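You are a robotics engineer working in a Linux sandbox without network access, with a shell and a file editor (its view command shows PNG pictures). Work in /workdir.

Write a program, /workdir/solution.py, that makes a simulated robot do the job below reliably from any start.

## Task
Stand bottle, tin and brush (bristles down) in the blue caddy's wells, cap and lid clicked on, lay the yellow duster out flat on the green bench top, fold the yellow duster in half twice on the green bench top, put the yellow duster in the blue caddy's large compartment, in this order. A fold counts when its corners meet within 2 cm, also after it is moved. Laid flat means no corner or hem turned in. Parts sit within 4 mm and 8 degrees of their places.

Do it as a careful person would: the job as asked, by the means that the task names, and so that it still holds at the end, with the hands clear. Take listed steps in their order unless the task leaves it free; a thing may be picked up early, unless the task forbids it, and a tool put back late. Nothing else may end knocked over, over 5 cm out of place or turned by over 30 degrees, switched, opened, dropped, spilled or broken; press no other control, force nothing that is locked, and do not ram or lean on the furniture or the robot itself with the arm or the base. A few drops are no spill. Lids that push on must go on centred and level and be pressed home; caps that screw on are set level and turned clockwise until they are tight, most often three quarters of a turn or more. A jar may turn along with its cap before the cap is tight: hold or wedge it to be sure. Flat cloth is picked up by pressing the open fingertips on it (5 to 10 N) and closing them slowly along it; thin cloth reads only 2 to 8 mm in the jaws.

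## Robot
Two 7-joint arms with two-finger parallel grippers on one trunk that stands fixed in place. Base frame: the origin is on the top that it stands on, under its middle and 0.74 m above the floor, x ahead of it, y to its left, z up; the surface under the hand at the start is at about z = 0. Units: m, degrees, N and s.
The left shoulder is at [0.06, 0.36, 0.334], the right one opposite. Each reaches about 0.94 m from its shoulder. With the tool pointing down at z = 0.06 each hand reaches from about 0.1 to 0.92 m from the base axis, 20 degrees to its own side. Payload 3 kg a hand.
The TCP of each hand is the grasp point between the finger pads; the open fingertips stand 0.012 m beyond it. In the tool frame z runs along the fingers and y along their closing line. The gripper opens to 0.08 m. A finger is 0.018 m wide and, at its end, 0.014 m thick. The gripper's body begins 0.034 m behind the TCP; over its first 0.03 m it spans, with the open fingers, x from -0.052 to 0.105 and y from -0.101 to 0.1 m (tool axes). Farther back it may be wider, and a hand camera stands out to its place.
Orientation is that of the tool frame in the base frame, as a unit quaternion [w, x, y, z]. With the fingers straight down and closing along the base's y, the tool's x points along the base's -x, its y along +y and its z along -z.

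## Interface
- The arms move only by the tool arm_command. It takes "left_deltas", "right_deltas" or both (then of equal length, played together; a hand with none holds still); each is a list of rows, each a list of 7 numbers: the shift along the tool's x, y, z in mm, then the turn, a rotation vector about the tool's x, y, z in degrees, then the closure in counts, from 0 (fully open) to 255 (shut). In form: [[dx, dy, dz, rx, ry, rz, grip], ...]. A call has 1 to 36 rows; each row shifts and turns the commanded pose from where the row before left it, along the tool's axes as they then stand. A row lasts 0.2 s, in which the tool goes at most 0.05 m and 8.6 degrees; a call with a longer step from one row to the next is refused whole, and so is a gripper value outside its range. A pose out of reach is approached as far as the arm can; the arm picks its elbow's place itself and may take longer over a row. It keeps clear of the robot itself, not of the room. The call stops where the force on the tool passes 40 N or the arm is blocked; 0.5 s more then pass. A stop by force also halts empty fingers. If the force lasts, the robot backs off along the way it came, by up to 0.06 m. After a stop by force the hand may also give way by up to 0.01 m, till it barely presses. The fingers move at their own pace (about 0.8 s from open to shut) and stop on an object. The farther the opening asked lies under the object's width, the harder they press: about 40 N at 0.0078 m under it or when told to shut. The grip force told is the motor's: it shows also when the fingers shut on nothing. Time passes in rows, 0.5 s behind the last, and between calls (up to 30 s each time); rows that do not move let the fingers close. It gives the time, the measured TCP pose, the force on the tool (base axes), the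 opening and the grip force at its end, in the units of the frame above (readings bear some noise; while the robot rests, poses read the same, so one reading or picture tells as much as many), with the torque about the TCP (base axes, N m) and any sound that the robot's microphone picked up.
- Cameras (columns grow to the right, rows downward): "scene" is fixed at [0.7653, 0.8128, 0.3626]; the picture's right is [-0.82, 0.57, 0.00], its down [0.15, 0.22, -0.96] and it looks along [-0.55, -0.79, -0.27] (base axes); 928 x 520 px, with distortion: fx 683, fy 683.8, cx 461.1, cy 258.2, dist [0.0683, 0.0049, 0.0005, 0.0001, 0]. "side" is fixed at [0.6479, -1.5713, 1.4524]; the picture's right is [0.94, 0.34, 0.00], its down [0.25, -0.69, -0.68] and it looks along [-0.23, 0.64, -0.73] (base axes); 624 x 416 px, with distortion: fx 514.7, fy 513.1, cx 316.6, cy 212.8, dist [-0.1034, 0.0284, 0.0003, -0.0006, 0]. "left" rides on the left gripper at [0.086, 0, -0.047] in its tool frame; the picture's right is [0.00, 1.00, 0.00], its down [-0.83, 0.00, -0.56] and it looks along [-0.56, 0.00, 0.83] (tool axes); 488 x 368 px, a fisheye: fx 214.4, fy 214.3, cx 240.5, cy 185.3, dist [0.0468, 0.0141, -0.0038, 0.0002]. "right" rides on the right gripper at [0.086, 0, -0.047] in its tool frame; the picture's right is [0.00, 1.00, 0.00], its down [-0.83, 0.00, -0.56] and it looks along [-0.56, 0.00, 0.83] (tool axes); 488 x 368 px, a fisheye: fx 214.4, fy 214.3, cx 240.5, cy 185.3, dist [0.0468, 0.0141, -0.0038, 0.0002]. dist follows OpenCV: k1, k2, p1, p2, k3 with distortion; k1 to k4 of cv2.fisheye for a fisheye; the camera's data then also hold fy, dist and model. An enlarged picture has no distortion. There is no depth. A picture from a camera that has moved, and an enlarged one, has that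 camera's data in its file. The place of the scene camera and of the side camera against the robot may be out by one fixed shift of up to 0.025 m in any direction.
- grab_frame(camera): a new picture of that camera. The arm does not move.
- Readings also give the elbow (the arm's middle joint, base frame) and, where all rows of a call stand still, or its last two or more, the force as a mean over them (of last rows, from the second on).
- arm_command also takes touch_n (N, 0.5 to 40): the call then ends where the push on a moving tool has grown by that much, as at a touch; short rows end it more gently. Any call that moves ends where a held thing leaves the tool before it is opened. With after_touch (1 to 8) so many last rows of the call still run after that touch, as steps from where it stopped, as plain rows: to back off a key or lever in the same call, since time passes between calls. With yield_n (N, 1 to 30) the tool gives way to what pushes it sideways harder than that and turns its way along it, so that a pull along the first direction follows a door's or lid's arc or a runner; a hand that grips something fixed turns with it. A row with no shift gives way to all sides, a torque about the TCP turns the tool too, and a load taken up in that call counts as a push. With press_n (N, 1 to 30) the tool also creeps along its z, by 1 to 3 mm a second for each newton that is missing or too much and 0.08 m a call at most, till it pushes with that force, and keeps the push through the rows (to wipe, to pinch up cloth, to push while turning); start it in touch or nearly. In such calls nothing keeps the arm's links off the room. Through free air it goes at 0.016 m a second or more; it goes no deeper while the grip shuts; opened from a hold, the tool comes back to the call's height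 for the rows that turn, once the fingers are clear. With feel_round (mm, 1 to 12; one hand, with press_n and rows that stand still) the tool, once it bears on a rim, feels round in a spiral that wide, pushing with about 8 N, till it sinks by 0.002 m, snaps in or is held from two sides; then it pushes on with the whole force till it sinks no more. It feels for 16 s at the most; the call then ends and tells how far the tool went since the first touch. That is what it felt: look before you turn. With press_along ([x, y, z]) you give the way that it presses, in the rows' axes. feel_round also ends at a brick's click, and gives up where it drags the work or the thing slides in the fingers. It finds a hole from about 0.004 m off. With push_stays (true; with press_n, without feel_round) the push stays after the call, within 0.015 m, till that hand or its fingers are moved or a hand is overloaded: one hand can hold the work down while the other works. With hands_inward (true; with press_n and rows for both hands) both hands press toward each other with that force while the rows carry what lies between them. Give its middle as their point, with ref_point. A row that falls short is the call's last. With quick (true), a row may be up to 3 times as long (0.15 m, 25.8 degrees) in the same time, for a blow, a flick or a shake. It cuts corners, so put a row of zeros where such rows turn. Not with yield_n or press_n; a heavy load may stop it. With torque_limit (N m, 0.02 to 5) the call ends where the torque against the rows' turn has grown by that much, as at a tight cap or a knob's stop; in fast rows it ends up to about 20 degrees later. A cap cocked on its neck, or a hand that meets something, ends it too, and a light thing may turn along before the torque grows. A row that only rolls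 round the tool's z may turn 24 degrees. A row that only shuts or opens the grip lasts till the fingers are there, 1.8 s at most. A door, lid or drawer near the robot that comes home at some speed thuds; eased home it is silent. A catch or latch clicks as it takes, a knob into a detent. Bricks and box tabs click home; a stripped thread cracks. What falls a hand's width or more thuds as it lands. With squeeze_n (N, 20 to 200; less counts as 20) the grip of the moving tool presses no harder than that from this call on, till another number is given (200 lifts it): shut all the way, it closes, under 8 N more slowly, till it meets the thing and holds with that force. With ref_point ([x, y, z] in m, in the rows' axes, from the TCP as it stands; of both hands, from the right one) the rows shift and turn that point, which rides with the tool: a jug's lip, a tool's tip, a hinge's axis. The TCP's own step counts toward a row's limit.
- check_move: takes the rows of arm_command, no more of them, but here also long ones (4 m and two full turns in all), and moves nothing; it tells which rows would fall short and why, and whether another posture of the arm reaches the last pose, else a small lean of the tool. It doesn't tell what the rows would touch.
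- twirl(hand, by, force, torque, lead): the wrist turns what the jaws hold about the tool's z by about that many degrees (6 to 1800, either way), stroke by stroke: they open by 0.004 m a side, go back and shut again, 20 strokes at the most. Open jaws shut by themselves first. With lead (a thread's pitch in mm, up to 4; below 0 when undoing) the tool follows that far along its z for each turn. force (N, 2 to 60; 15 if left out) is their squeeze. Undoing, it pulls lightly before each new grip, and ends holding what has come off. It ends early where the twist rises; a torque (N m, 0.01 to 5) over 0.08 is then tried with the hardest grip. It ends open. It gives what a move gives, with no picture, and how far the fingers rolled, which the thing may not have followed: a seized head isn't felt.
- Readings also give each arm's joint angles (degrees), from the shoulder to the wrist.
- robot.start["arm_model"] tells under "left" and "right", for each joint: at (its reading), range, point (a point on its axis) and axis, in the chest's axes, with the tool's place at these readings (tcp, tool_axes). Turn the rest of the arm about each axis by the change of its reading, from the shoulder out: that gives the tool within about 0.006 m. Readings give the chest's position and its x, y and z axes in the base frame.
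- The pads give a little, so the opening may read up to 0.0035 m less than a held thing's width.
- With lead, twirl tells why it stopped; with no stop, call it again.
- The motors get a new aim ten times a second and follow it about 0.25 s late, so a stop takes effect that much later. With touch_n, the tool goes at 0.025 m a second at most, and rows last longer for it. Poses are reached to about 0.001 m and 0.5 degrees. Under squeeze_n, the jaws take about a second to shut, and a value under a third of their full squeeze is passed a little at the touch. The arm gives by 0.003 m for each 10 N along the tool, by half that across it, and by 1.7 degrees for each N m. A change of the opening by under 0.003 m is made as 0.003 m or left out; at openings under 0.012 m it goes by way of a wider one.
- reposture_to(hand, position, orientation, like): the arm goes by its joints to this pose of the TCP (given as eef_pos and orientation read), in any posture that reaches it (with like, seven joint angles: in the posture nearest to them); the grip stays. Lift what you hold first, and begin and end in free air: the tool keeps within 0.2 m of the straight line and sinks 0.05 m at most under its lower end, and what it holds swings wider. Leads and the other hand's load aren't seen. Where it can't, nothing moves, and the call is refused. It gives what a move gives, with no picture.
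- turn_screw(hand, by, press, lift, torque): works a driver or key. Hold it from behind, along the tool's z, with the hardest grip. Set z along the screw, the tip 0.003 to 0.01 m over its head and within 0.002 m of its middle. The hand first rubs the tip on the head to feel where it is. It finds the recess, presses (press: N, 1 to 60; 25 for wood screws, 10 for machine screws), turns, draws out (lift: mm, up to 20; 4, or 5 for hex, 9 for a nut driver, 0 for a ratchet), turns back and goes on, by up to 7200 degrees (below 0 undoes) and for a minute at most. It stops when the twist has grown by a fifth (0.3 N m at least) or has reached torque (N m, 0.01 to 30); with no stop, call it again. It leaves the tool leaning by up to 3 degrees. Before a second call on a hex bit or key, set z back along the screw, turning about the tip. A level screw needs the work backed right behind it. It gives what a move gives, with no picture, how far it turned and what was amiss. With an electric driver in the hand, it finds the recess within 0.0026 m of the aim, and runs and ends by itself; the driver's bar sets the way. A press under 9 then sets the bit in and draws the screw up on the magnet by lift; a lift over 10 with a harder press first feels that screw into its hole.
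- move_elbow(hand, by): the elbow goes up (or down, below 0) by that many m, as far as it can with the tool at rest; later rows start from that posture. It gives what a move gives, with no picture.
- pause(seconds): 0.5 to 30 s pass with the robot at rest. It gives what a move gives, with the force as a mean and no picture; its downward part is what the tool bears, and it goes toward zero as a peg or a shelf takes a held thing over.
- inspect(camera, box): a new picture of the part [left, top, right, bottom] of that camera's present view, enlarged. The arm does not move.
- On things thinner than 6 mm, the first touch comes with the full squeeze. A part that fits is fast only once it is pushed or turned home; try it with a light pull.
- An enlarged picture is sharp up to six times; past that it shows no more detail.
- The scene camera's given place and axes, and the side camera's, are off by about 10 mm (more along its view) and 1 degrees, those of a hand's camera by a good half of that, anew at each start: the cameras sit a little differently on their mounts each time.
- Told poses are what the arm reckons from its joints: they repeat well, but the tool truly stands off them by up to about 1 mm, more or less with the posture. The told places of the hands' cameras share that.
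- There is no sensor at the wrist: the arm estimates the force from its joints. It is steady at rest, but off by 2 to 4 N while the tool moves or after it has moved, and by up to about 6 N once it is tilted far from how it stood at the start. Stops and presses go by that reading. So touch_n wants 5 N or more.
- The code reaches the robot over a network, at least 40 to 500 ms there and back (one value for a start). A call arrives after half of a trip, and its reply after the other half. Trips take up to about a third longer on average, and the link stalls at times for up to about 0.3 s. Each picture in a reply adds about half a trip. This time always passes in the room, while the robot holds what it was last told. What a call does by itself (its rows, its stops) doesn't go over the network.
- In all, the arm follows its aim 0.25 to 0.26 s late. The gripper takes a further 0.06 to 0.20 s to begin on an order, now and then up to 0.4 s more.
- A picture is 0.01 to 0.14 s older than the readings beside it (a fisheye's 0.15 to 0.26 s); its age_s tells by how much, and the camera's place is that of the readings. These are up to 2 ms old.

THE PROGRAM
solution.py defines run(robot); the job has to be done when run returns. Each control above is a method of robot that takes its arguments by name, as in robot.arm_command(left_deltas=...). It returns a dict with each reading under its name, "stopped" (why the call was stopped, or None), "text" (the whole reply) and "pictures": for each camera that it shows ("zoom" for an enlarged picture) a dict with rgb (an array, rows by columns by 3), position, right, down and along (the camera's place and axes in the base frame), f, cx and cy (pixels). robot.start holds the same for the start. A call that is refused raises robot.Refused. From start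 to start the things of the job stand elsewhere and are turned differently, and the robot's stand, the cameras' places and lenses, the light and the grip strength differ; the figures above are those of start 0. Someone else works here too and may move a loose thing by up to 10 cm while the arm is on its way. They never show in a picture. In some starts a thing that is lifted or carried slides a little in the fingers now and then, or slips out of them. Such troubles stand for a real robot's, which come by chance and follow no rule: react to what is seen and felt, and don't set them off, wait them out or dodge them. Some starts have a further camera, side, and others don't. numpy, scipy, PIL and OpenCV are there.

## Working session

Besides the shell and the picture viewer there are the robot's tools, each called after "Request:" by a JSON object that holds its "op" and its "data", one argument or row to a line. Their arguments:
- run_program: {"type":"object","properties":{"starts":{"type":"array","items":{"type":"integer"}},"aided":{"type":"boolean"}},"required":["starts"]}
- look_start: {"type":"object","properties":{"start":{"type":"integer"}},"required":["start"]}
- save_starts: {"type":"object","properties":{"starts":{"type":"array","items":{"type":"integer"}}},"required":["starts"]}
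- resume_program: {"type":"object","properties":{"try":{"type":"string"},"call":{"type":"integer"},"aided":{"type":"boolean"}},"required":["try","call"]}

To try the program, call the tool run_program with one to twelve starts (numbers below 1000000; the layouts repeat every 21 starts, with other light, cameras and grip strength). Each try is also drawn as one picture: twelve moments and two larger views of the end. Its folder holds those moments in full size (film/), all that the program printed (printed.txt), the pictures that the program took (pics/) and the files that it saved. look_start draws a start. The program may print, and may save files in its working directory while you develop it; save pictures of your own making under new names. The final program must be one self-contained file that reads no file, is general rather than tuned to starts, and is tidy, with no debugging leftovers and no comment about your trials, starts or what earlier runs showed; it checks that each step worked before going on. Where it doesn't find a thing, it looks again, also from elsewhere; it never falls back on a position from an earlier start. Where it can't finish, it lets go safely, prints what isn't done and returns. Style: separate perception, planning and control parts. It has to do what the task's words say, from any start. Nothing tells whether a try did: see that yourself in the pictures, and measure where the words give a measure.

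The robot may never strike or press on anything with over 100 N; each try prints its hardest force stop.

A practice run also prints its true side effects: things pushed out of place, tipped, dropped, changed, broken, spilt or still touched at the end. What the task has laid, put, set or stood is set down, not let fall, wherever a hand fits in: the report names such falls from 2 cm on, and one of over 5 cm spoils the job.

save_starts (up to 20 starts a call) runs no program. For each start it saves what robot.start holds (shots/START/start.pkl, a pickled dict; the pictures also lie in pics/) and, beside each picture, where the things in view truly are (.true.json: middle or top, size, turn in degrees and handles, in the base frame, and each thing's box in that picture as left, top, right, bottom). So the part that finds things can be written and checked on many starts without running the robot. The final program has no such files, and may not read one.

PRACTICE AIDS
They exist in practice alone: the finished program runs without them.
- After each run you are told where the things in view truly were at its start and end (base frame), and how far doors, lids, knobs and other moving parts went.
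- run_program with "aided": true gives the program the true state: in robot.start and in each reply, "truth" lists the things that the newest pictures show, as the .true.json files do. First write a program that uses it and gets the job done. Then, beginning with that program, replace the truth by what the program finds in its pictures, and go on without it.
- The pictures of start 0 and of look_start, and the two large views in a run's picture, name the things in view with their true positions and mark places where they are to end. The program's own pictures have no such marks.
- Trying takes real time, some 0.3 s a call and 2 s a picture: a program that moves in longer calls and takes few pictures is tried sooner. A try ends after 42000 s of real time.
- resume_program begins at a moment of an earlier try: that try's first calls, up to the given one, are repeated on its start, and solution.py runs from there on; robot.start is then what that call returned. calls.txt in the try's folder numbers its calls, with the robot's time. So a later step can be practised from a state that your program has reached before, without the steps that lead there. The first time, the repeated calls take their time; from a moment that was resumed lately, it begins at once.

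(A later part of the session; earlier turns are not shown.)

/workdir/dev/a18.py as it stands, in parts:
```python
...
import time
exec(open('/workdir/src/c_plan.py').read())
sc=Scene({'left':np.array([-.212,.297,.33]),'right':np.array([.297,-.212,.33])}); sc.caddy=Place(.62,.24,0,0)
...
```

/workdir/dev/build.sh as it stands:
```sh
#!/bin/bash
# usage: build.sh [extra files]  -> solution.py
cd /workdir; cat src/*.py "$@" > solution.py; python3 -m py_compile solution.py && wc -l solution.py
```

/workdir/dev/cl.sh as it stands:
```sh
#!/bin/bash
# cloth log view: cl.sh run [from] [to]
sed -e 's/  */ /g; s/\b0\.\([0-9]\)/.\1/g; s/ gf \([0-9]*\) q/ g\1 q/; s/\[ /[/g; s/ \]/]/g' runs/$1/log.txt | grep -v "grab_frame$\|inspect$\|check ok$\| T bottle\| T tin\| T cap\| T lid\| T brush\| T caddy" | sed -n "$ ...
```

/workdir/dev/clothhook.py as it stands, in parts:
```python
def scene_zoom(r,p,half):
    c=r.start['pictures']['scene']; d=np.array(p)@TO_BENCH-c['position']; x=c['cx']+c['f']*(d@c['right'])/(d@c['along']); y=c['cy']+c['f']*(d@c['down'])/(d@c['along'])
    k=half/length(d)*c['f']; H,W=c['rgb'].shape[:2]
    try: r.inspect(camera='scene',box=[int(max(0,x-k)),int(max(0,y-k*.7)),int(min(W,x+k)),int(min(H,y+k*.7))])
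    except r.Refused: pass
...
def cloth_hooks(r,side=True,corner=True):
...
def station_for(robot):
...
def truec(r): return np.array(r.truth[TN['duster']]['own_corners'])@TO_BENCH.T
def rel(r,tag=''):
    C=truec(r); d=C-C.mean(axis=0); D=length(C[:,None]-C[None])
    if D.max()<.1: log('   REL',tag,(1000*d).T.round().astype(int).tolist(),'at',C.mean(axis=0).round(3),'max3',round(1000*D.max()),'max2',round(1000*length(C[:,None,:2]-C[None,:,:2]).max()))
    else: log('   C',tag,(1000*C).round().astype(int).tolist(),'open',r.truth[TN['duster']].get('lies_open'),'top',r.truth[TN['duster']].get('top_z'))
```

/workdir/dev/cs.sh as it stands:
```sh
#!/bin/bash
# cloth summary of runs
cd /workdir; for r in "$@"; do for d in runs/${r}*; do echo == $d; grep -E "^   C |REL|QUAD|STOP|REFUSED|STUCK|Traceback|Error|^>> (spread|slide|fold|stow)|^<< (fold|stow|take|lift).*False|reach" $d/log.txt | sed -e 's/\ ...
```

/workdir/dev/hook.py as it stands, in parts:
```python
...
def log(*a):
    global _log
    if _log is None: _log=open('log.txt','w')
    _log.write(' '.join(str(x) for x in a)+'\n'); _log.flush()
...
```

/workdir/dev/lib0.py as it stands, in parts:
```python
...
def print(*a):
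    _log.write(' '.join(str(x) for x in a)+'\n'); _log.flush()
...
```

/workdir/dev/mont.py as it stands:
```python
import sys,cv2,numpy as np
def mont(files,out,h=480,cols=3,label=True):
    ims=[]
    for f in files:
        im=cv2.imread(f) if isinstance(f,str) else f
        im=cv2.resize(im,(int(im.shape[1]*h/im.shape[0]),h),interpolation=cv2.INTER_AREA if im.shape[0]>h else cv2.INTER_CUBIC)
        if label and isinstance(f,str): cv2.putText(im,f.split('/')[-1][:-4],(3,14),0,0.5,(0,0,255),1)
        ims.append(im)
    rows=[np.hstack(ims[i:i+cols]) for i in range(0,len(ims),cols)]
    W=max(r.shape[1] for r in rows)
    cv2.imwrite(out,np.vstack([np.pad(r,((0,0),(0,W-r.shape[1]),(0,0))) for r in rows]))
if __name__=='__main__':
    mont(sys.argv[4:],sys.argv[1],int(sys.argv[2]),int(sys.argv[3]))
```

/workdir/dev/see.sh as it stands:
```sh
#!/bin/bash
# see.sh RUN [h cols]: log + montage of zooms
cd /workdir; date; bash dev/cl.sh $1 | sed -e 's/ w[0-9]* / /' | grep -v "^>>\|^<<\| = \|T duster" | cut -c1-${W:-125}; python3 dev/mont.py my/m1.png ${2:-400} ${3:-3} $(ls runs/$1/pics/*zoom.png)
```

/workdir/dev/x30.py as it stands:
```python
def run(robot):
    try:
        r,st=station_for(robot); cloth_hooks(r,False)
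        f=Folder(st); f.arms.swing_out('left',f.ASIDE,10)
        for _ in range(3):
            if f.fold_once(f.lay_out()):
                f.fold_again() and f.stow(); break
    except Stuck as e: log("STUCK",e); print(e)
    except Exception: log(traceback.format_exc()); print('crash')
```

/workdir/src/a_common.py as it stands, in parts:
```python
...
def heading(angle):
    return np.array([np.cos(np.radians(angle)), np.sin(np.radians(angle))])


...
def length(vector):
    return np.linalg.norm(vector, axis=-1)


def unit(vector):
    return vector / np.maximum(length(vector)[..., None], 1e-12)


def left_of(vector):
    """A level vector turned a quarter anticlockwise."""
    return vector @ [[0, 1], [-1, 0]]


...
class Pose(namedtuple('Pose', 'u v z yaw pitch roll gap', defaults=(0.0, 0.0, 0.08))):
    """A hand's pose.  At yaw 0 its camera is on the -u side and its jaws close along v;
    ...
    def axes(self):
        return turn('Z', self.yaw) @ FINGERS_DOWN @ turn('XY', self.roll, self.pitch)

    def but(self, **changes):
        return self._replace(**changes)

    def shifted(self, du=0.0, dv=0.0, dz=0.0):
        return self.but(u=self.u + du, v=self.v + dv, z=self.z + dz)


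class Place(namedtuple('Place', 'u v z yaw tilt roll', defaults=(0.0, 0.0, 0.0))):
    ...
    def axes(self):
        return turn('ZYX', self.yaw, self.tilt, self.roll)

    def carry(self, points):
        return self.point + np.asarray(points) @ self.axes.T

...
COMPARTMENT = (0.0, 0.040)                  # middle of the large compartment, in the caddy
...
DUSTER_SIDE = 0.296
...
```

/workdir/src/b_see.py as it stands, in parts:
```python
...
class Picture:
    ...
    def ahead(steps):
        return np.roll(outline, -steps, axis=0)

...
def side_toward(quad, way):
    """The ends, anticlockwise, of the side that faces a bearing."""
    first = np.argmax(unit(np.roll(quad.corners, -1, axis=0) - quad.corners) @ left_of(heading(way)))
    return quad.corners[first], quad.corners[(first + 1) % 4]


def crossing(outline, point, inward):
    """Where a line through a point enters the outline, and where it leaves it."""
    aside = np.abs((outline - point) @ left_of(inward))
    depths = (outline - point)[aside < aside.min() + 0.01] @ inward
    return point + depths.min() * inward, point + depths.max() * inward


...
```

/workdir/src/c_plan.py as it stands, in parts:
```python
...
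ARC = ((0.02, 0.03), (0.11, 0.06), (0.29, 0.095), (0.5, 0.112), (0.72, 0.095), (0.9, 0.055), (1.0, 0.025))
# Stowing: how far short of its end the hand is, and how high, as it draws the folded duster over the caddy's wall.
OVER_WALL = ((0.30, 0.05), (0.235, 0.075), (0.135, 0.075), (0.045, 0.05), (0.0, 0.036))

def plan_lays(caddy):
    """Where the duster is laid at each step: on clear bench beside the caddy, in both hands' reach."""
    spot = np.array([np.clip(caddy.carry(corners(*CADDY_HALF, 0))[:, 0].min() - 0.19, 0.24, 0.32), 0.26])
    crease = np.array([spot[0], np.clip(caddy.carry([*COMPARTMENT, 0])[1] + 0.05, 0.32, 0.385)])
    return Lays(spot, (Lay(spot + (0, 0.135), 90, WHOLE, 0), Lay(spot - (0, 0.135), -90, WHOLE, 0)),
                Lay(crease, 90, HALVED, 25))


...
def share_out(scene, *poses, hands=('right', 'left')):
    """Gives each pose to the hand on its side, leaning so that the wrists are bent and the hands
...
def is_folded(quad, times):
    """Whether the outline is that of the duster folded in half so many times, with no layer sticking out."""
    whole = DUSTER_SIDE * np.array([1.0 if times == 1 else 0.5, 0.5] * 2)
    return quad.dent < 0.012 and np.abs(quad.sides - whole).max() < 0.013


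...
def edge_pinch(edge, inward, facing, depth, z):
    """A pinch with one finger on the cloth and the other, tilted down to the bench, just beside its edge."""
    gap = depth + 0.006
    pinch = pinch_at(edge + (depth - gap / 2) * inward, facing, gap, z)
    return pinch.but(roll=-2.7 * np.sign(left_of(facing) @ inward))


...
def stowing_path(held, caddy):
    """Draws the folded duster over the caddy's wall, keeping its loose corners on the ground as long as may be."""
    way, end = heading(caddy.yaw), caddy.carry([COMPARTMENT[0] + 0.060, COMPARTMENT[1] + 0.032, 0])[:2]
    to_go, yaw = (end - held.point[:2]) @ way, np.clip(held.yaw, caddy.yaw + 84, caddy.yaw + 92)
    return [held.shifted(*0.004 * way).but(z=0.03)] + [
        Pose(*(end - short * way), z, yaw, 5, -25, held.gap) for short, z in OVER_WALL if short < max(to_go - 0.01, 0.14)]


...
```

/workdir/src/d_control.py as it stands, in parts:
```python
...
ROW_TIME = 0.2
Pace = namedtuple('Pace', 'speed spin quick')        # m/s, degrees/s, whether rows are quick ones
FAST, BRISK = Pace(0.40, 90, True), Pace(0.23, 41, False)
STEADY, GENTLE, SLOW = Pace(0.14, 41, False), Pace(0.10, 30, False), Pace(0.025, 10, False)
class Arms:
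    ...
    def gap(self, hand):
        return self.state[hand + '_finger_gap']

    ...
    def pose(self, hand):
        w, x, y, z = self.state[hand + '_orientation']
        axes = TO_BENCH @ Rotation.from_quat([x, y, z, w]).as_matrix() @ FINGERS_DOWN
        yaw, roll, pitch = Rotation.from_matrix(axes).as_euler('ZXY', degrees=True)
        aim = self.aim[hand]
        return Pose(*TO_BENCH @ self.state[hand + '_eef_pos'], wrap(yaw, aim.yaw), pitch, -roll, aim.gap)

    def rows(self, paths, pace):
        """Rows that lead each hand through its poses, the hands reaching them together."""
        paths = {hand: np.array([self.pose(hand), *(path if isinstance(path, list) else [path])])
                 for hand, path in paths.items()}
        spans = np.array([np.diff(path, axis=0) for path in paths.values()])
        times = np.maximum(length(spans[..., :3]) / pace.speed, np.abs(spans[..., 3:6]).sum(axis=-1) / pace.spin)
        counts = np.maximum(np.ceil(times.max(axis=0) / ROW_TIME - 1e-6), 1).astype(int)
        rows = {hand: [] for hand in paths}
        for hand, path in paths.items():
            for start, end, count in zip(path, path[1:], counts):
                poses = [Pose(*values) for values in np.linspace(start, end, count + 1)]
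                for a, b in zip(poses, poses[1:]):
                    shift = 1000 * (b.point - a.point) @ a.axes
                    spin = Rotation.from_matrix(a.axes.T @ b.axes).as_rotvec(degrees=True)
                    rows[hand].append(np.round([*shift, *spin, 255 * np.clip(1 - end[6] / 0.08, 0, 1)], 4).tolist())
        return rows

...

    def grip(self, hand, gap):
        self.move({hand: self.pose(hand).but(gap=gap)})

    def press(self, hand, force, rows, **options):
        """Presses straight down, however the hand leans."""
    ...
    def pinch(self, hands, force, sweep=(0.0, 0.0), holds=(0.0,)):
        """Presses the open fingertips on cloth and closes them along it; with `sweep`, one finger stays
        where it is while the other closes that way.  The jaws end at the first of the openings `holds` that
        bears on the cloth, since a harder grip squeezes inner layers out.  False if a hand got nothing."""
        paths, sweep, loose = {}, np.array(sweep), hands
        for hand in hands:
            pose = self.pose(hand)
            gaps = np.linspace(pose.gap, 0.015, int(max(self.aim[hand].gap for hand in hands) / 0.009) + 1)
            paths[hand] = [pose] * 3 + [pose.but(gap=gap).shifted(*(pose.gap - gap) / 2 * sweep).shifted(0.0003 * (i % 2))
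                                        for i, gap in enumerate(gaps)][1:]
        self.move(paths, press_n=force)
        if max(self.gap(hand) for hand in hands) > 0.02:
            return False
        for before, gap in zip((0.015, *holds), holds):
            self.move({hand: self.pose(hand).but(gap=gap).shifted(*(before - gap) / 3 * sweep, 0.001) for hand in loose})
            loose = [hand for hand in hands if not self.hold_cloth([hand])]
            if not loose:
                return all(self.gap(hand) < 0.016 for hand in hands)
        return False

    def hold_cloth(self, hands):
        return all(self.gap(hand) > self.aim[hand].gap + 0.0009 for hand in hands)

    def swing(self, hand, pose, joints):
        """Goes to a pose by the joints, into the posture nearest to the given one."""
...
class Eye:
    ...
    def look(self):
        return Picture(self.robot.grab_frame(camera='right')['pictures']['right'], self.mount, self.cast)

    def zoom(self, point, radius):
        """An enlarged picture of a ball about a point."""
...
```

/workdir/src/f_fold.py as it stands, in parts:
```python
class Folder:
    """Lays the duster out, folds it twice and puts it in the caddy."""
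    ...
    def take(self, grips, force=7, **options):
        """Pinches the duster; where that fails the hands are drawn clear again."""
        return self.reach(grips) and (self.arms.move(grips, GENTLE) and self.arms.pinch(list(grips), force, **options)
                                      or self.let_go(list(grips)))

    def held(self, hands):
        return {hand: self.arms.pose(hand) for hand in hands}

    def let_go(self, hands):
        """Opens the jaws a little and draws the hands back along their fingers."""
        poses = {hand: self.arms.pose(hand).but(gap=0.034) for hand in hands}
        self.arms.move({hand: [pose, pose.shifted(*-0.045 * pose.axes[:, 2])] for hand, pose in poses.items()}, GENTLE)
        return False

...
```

View /workdir/my/m1.png

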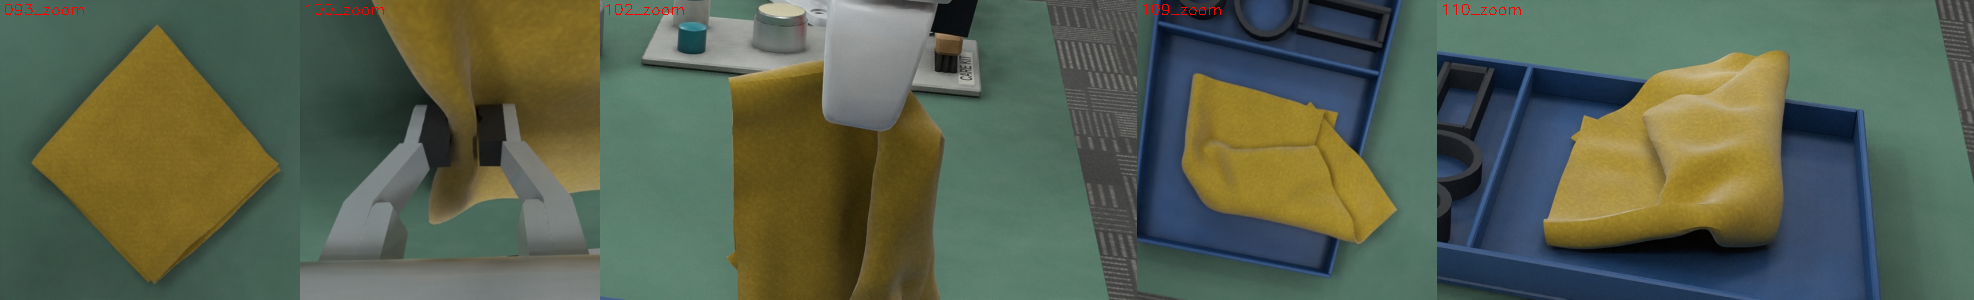

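```bash
cd /workdir
python3 - <<'EOF'
s=open('src/d_control.py').read()
i=s.index("    def rows(self"); j=s.index("    def grip(self")
s=s[:i]+'''    def steps(self, paths, pace):
        """For each hand, its pose now and after each row on the way through its path.  The hands keep abreast."""
        paths = {hand: np.array([self.pose(hand), *(path if isinstance(path, list) else [path])])
                 for hand, path in paths.items()}
        spans = np.array([np.diff(path, axis=0) for path in paths.values()])
        times = np.maximum(length(spans[..., :3]) / pace.speed, np.abs(spans[..., 3:6]).sum(axis=-1) / pace.spin)
        counts = np.maximum(np.ceil(times.max(axis=0) / ROW_TIME - 1e-6), 1).astype(int)
        return {hand: [Pose(*path[0])] + [Pose(*values[:6], end[6]) for start, end, count in zip(path, path[1:], counts)
                                          for values in np.linspace(start, end, count + 1)[1:]]
                for hand, path in paths.items()}

    @staticmethod
    def rows(steps, first=0):
        """One call's worth of rows, from a step on."""
        def row(a, b):
            spin = Rotation.from_matrix(a.axes.T @ b.axes).as_rotvec(degrees=True)
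            return np.round([*1000 * (b.point - a.point) @ a.axes, *spin, 255 * np.clip(1 - b.gap / 0.08, 0, 1)], 4).tolist()

        return {hand + '_deltas': list(map(row, poses[first:], poses[first + 1:first + 37])) for hand, poses in steps.items()}

    def note(self, reply):
        self.state = reply
        self.sounds += str(reply.get('heard', ''))

    def move(self, paths, pace=BRISK, rest=0, **options):
        """Leads hands through poses and lets them rest for so many rows; False if they are stopped."""
        steps = {hand: poses + poses[-1:] * rest for hand, poses in self.steps(paths, pace).items()}
        self.aim.update({hand: poses[-1] for hand, poses in steps.items()})
        hand, poses = next(iter(steps.items()))
        for first in range(0, len(poses) - 1, 36):
            self.note(self.robot.arm_command(**self.rows(steps, first), **options, **({'quick': True} if pace.quick else {})))
            if 'left the tool' in str(self.state['stopped']) and not options and self.bear(steps):
                done = min(np.argmin([length(pose.point - self.pose(hand).point) for pose in poses[1:]]) + 2, len(poses))
                return done == len(poses) or self.move({hand: steps[hand][done:] for hand in steps}, pace)
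            if self.state['stopped'] or any('out of reach' in key for key in self.state):
                return False
        return True

    def can_move(self, paths):
        return 'fall short' not in self.robot.check_move(**self.rows(self.steps(paths, Pace(0.5, 100, True))))['text']

    def bear(self, hands):
        """Whether the jaws of all these hands are held apart by something."""
        return all(self.gap(hand) > self.aim[hand].gap + 0.0009 for hand in hands)

'''+s[j:]
s=s.replace('''    def hold_cloth(self, hands):
        return all(self.gap(hand) > self.aim[hand].gap + 0.0009 for hand in hands)

''','')
s=s.replace('hold_cloth','bear')
s=s.replace('''    def grip(self, hand, gap):
        self.move({hand: self.pose(hand).but(gap=gap)})

''','')
open('src/d_control.py','w').write(s)
s=open('src/f_fold.py').read().replace('hold_cloth','bear'); open('src/f_fold.py','w').write(s)
EOF
grep -n "\.grip(\|\.play(\|\.rows(" src/*.py
cat > dev/x71.py <<'EOF'
def lean_in(f,r,q,off=.034,d=.032,prof=((.30,.05,20),(.235,.075,30),(.135,.08,30),(.06,.065,25),(0,.04,5),(0,.036,-15))):
    A=f.arms; hems,closed=side_toward(q,0); inw=left_of(unit(closed-hems))
    edge,_=crossing(f.outline,closed-off*unit(closed-hems),inw)
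    g=share_out(f.scene,edge_pinch(edge,inw,closed-hems,d,.009))
    f.take(g,8,sweep=inw,holds=(.009,.0035)); rel(r,'shut')
    p=A.pose('right'); cad=f.scene.caddy; w=heading(cad.yaw); end=cad.carry([COMPARTMENT[0]+.060,COMPARTMENT[1]+.032,0])[:2]
    Q=lambda s,z,l: Pose(*(end-s*w),z,p.yaw,5,l,p.gap)
    A.move({'right':[p.shifted(.004).but(z=.03)]+[Q(*x) for x in prof[:2]]},GENTLE); f.eye.zoom(A.pose('right').point,.06); rel(r,'s')
    A.move({'right':[Q(*x) for x in prof[2:4]]},GENTLE); f.eye.zoom(A.pose('right').point,.06); rel(r,'s')
    A.move({'right':[Q(*x) for x in prof[4:]]},GENTLE); rel(r,'s'); f.let_go(['right'])
def run(robot):
    try:
        r,st=station_for(robot); cloth_hooks(r,False,False); f=Folder(st); A=f.arms
        q=f.look(.009,truec(r)[:,:2].mean(axis=0)+(.07,.07))
        lean_in(f,r,q); f.look(.012,np.array([.62,.28])); scene_zoom(r,[.62,.28,.02],.13)
    except Exception: log(traceback.format_exc()); print('crash')
EOF
bash dev/build.sh dev/hook.py dev/clothhook.py dev/x71.py
```

```text
src/d_control.py:72:            self.note(self.robot.arm_command(**self.rows(steps, first), **options, **({'quick': True} if pace.quick else {})))
src/d_control.py:81:        return 'fall short' not in self.robot.check_move(**self.rows(self.steps(paths, Pace(0.5, 100, True))))['text']
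1630 solution.py
```

Request:
{"op": "resume_program", "data": {
  "try": "057_start10",
  "call": 69,
  "aided": true
}}

```text
start 10: the program ran to its end; ended at 149 s after 20 calls; force stops 0; side effects: none; picture: runs/071_start10/film.png
truly, at the start (base frame, m): spray bottle middle [0.02, 0.147, 0.051], turned 135.0 degrees; polish tin middle [0.105, 0.183, 0.025], turned 135.0 degrees; grille brush middle [0.208, 0.286, 0.025], turned 135.0 degrees; teal cap middle [0.078, 0.104, 0.02], turned 135.0 degrees; red lid middle [0.161, 0.239, 0.014], turned 135.0 degrees; yellow duster middle [0.354, -0.015, 0.019], its own corners [[0.332, -0.123, 0.001], [0.287, -0.022, 0.001], [0.302, -0.011, 0.013], [0.46, -0.025, 0.001]], 25% lying open; green bench top top [0.248, -0.177, 0.0], turned 135.0 degrees; blue caddy's large compartment top [0.636, -0.24, 0.004], turned 135.0 degrees; blue caddy middle [0.608, -0.269, 0.013], turned 135.0 degrees
truly, at the end (base frame, m): spray bottle middle [0.02, 0.147, 0.051], turned 135.0 degrees; polish tin middle [0.105, 0.183, 0.025], turned 135.0 degrees; grille brush middle [0.208, 0.286, 0.025], turned 135.0 degrees; teal cap middle [0.078, 0.104, 0.02], turned 135.0 degrees; red lid middle [0.161, 0.239, 0.014], turned 135.0 degrees; yellow duster middle [0.64, -0.234, 0.008], its own corners [[0.546, -0.214, 0.02], [0.543, -0.204, 0.012], [0.543, -0.205, 0.006], [0.543, -0.21, 0.006]], 27% lying open; green bench top top [0.248, -0.177, 0.0], turned 135.0 degrees; blue caddy's large compartment top [0.636, -0.24, 0.004], turned 135.0 degrees; blue caddy middle [0.608, -0.269, 0.013], turned 135.0 degrees; care kit board middle [0.126, 0.204, 0.004], turned 135.0 degrees
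```

```bash
cd /workdir && W=90 bash dev/see.sh 071_start10 300 5 | grep -v " l \[" | tail -16
```

```text
 #5 t131.7 r [.2986 .3029 .0595] [89.5 -0. -2.5] F [-1. -1. 1.] gap .0378 g0 q [47 24 -2 1
 #7 t132.8 r [.2985 .3026 .0216] [89.6 .1 -2.9] F [2. -0. -0.] gap .0378 g0 q [46 30 0 132
 #8 t134.8 r [.2873 .3031 .0146] [89.7 -.1 -3.] F [1. -0. 7.] gap .0161 g5 q [46 31 0 132 
 #9 t136.1 r [.2857 .3031 .0147] [89.6 -.4 -3.1] F [1. -2. 6.] gap .0115 g15 q [46 31 0 13
 REL shut [[3, -4, -2, 3], [-2, -1, 3, 0], [7, 1, -4, -4]] at [.167 .192 .006] max3 14 max
 #10 t138.7 r [.4429 .3107 .0731] [89.9 5.1 30.1] F [-3. -2. 2.] gap .0115 g14 q [71 32 -3
 REL s [[4, -4, -2, 2], [-1, 2, 2, -2], [7, 1, -4, -4]] at [.327 .233 .006] max3 13 max2 8
 #12 t141.5 r [.6185 .312 .0654] [89.6 5. 25.2] F [-2. -0. 0.] gap .0115 g14 q [45 38 -29 
 REL s [[5, -3, -2, 0], [-2, 3, 1, -2], [4, 5, -1, -9]] at [.514 .241 .036] max3 15 max2 9
 #14 t143.8 r [.6785 .3113 .0362] [89.7 5.2 -15.2] F [-1. -1. 1.] gap .0115 g14 q [6 48 1 
 REL s [[5, -5, -2, 2], [-2, 3, 1, -2], [8, 1, -5, -5]] at [.531 .238 .011] max3 15 max2 1
 #15 t145.6 r [.6906 .3151 .0788] [89.7 5.2 -15.2] F [-2. -2. 0.] gap .0336 g0 q [6 45 1 8
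 #16 t147.4 r [.6072 .3439 .3262] [101.5 20.1 .1] F [0. -2. 1.] gap .0798 g0 q [21 27 -2 8
 #17 t148.6 swing r [.6073 .3439 .3263] [101.5 19.9 .1] F [-1. -1. 0.] gap .0798 g0 q [31 
 REL [[6, -4, -3, 1], [-2, 2, 2, -2], [9, 1, -5, -5]] at [.532 .237 .011] max3 17 max2 10
 QUAD [[.528, .239], [.674, .203], [.707, .34], [.568, .377]] sides [150. 141. 143. 143.] 
```

View /workdir/my/m1.png

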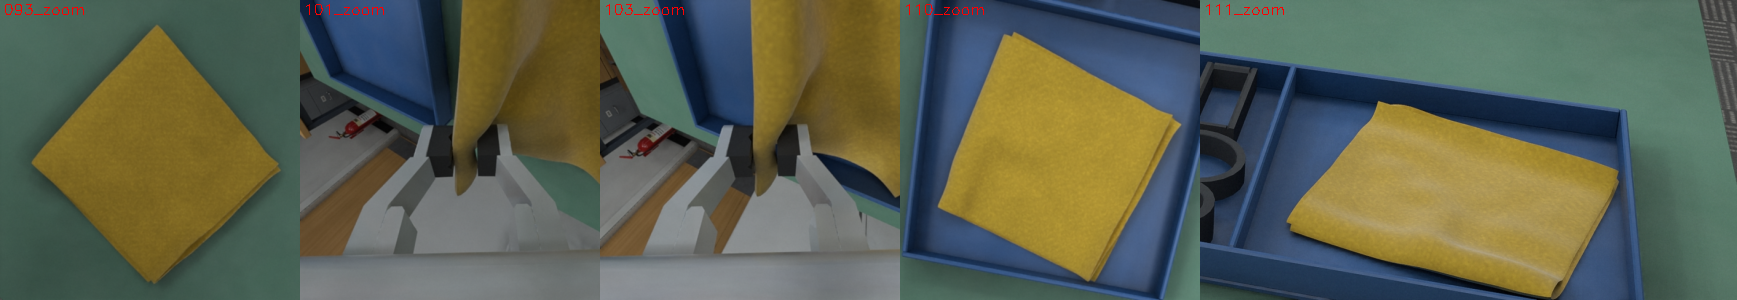

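```bash
cd /workdir
python3 - <<'EOF'
s=open('src/c_plan.py').read()
i=s.index("# Stowing: how far"); j=s.index("def plan_lays")
s=s[:i]+'''# Stowing: how far short of its end the hand is, how high, and how far its fingers point ahead.  Pointing ahead
# keeps the bend at the jaws as it was in the pinch, so that the top layer is not drawn out.
OVER_WALL = ((0.30, 0.05, 20), (0.235, 0.075, 30), (0.135, 0.08, 30), (0.06, 0.065, 25), (0.0, 0.04, 5), (0.0, 0.036, -15))


'''+s[j:]
s=s.replace("Pose(*(end - short * way), z, yaw, 5, -25, held.gap) for short, z in OVER_WALL if short < max(to_go - 0.01, 0.14)]","Pose(*(end - short * way), z, yaw, 5, roll, held.gap) for short, z, roll in OVER_WALL if short < max(to_go - 0.01, 0.14)]")
s=s.replace('''    whole = DUSTER_SIDE * np.array([1.0 if times == 1 else 0.5, 0.5] * 2)
    return quad.dent < 0.012 and np.abs(quad.sides - whole).max() < 0.013
''','''    shares = np.array([1.0 if times == 1 else 0.5, 0.5] * 2)
    excess = quad.sides - shares * DUSTER_SIDE
    return quad.dent < 0.015 and excess.min() > -0.02 and (excess < shares * 0.014).all()
''')
open('src/c_plan.py','w').write(s)
EOF
bash dev/build.sh dev/hook.py dev/clothhook.py dev/x30.py
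```

```text
1625 solution.py
```

Request:
{"op": "run_program", "data": {
  "starts": [16,17],
  "aided": true
}}

```text
start 16: the program ran to its end; ended at 138 s after 79 calls; force stops 1, the hardest at 40 N; side effects: none; picture: runs/072_start16/film.png
truly, at the start (base frame, m): spray bottle middle [0.029, 0.181, 0.051], turned 127.0 degrees; polish tin middle [0.118, 0.205, 0.025], turned 127.0 degrees; grille brush middle [0.235, 0.292, 0.025], turned 127.0 degrees; teal cap middle [0.08, 0.131, 0.02], turned 127.0 degrees; red lid middle [0.182, 0.253, 0.014], turned 127.0 degrees; yellow duster middle [0.354, -0.015, 0.019], its own corners [[0.332, -0.123, 0.001], [0.287, -0.022, 0.001], [0.302, -0.011, 0.013], [0.46, -0.025, 0.001]], 25% lying open; green bench top top [0.248, -0.177, 0.0], turned 135.0 degrees; blue caddy's large compartment top [0.636, -0.24, 0.004], turned 135.0 degrees; blue caddy middle [0.608, -0.269, 0.013], turned 135.0 degrees
truly, at the end (base frame, m): spray bottle middle [0.029, 0.181, 0.051], turned 127.0 degrees; polish tin middle [0.118, 0.205, 0.025], turned 127.0 degrees; grille brush middle [0.235, 0.292, 0.025], turned 127.0 degrees; teal cap middle [0.08, 0.131, 0.02], turned 127.0 degrees; red lid middle [0.182, 0.253, 0.014], turned 127.0 degrees; yellow duster middle [0.639, -0.236, 0.008], its own corners [[0.548, -0.221, 0.011], [0.54, -0.209, 0.013], [0.538, -0.214, 0.008], [0.541, -0.215, 0.006]], 27% lying open; green bench top top [0.248, -0.177, 0.0], turned 135.0 degrees; blue caddy's large compartment top [0.636, -0.24, 0.004], turned 135.0 degrees; blue caddy middle [0.608, -0.269, 0.013], turned 135.0 degrees; panel kit board middle [0.405, -0.238, -0.186], turned 135.0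 degrees; care kit board middle [0.142, 0.223, 0.004], turned 127.0 degrees

start 17: the program ran to its end; ended at 153 s after 96 calls; force stops 0; side effects: none; picture: runs/072_start17/film.png
truly, at the start (base frame, m): spray bottle middle [0.04, 0.148, 0.051], turned 136.0 degrees; polish tin middle [0.124, 0.184, 0.025], turned 136.0 degrees; grille brush middle [0.226, 0.288, 0.025], turned 136.0 degrees; teal cap middle [0.097, 0.105, 0.02], turned 136.0 degrees; red lid middle [0.18, 0.241, 0.014], turned 136.0 degrees; yellow duster middle [0.354, -0.015, 0.019], its own corners [[0.332, -0.123, 0.001], [0.287, -0.022, 0.001], [0.302, -0.011, 0.013], [0.46, -0.025, 0.001]], 25% lying open; green bench top top [0.247, -0.177, 0.0], turned 135.0 degrees; blue caddy's large compartment top [0.636, -0.24, 0.004], turned 135.0 degrees; blue caddy middle [0.608, -0.269, 0.013], turned 135.0 degrees
truly, at the end (base frame, m): spray bottle middle [0.04, 0.148, 0.051], turned 136.0 degrees; polish tin middle [0.124, 0.184, 0.025], turned 136.0 degrees; grille brush middle [0.226, 0.288, 0.025], turned 136.0 degrees; teal cap middle [0.097, 0.105, 0.02], turned 136.0 degrees; red lid middle [0.18, 0.241, 0.014], turned 136.0 degrees; yellow duster middle [0.64, -0.233, 0.008], its own corners [[0.547, -0.214, 0.02], [0.543, -0.208, 0.019], [0.543, -0.207, 0.008], [0.544, -0.212, 0.007]], 26% lying open; green bench top top [0.247, -0.177, 0.0], turned 135.0 degrees; blue caddy's large compartment top [0.636, -0.24, 0.004], turned 135.0 degrees; blue caddy middle [0.608, -0.269, 0.013], turned 135.0 degrees; panel kit board middle [0.405, -0.238, -0.186], turned 135.0 degrees; care kit board middle [0.145, 0.206, 0.004], turned 136.0 degrees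; lens ring middle [0.674, -0.45, -0.181], turned 135.0 degrees
```

```bash
cd /workdir && bash dev/cs.sh 072 | cut -c1-130
```

```text
== runs/072_start16
   C  [[322, 148, 1], [218, 187, 1], [221, 206, 13], [343, 308, 1]] open 0.25 top 0.068
   QUAD [190. 159. 114. 129.] dent 59 skew -10
>> spread
   C  [[459, 416, 4], [465, 132, 1], [170, 128, 1], [175, 412, 1]] open 0.95 top 0.014
   QUAD [291. 283. 282. 279.] dent 9 skew 9
>> slide
   C  [[463, 391, 1], [464, 98, 1], [170, 94, 1], [172, 387, 1]] open 0.98 top 0.01
   QUAD [290. 290. 289. 288.] dent 6 skew 6
>> fold_once
     STOP stopped in row 1 (left hand): the force on the tool passed its limit at 40 N (the readings are from 
>> fold_again
   C  [[468, 197, 1], [464, 192, 2], [169, 194, 6], [173, 200, 4]] open 0.51 top 0.015
   QUAD [294. 144. 302. 146.] dent 4 skew 8
>> stow
   REL  [[1, -5, 1, 3], [3, 0, -4, 1], [3, 2, -1, -3]] at [0.171 0.197 0.004] max3 10 max2 9
   QUAD [146. 148. 145. 147.] dent 5 skew -2
     * right hand out of reach, approached as far as the  : row 4 (row 4: the arm would meet the other arm; short by 0.013 m and 0
   REL  [[9, -5, -3, 0], [0, 3, -2, -1], [1, 3, -1, -3]] at [0.535 0.231 0.01 ] max3 15 max2 14
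   QUAD [146. 146. 142. 141.] dent 6 skew 2
77 137.3 s arm_command
== runs/072_start17
   C  [[322, 148, 1], [218, 187, 1], [221, 206, 13], [343, 308, 1]] open 0.25 top 0.068
   QUAD [190. 161. 114. 129.] dent 59 skew -10
>> spread
   C  [[457, 420, 1], [448, 138, 1], [154, 146, 1], [191, 412, 14]] open 0.92 top 0.02
   QUAD [290. 280. 263. 266.] dent 21 skew 31
>> spread
   C  [[471, 390, 1], [459, 101, 1], [175, 101, 6], [180, 387, 2]] open 0.97 top 0.015
   QUAD [290. 283. 286. 284.] dent 11 skew 15
>> slide
   C  [[472, 420, 1], [467, 127, 1], [174, 126, 1], [180, 416, 1]] open 0.99 top 0.01
   QUAD [292. 290. 288. 287.] dent 5 skew 10
>> slide
   C  [[474, 419, 1], [470, 124, 1], [173, 127, 1], [179, 418, 1]] open 0.99 top 0.01
   QUAD [294. 290. 292. 286.] dent 5 skew 6
>> fold_once
>> fold_again
   C  [[471, 197, 1], [465, 194, 2], [171, 195, 6], [177, 194, 5]] open 0.53 top 0.009
   QUAD [298. 143. 297. 143.] dent 4 skew 4
>> stow
   REL  [[1, -3, -2, 4], [0, -2, 2, 0], [6, 6, -5, -6]] at [0.167 0.193 0.007] max3 14 max2 7
   QUAD [149. 147. 144. 147.] dent 3 skew 1
   REL  [[5, -2, -3, 1], [-1, 1, 1, -1], [7, 6, -6, -6]] at [0.534 0.236 0.014] max3 14 max2 8
   QUAD [149. 142. 142. 145.] dent 4 skew 1
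94 152.9 s arm_command
```

```bash
cd /workdir; bash dev/cl.sh 072_start16 | grep -v "T duster" | grep -B5 -A4 "STOP\|out of reach" | sed -e 's/ w[0-9]* / /' | cut -c1-140; python3 dev/mont.py my/m1.png 330 5 $(ls runs/072_start16/pics/*zoom.png | tail -n 5) $(ls runs/072_start17/pics/*zoom.png | tail -n 5)
```

```text
 #39 t69.7 r [.4392 .2427 .0165] [-178.8 -.2 .2] F [-0. -0. 1.] gap .0401 g0 q [41 28 -10 139 20 14 -123]
 #40 t72.8 l [.1918 .2374 .0154] [1. 9.9 0.] F [-1. -2. 3.] gap .0151 g0 q [20 27 27 144 -29 25 29]
 #40 t72.8 r [.4392 .2423 .0139] [-178.9 .2 .3] F [0. -0. 5.] gap .0139 g0 q [41 28 -10 139 19 14 -123]
 #41 t73.7 l [.1918 .2372 .0156] [1. 9.8 -0.] F [-1. -1. 3.] gap .0022 g42 q [20 26 27 144 -29 24 29]
 #41 t73.7 r [.4395 .2427 .0142] [-178.9 .1 0.] F [-1. -1. 1.] gap .0024 g8 q [41 28 -10 138 19 14 -123]
 STOP stopped in row 1 (left hand): the force on the tool passed its limit at 40 N (the readings are from 
<< take True
 #42 t77.2 l [.1933 .1404 .1743] [-.1 9.8 25.2] F [-2. -0. -1.] gap .0022 g42 q [11 0 48 145 39 46 -18]
 #42 t77.2 r [.4439 .1407 .1747] [180. -.1 -24.8] F [1. 0. -1.] gap .0024 g8 q [46 0 -20 142 -9 62 -103]
 #43 t80.8 l [.192 .3324 .0279] [.2 9.8 24.8] F [0. -1. -0.] gap .0022 g42 q [4 26 28 143 18 32 -33]
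--
 #59 t109.8 r [.2754 .315 .326] [132.7 20. -0.] F [0. -1. -1.] gap .0799 g0 q [60 6 -9 109 -11 81 -33]
 #60 t113.9 swing l [.0998 .5399 .2202] [-34.9 .2 .1] F [-1. -1. -0.] gap .0799 g0 q [2 -16 5 154 2 42 -74]
 REL [[1, -5, 1, 3], [3, 0, -4, 1], [3, 2, -1, -3]] at [.171 .197 .004] max3 10 max2 9
 QUAD [[.165, .198], [.311, .197], [.309, .346], [.164, .344]] sides [146. 148. 145. 147.] dent 5 skew -2
 #63 t116.1 r [.1901 .2825 .2033] [132.7 20.1 -0.] F [0. -1. 0.] gap .0799 g0 q [68 12 -8 121 -8 65 -23]
 * right hand out of reach, approached as far as the : row 4 (row 4: the arm would meet the other arm; short by .013 m and .0 degrees)
 = in_compartment [] False
>> take (., {right:(.2995, .3115, .0210, 90.8741, 0, -2.7000, .0380)}, 8)
 #66 t118.8 r [.2995 .3115 .0592] [90.4 -.2 -2.8] F [-0. -0. -1.] gap .0382 g0 q [55 25 -9 131 17 24 -14]
 = duster_is_gone [] False
```

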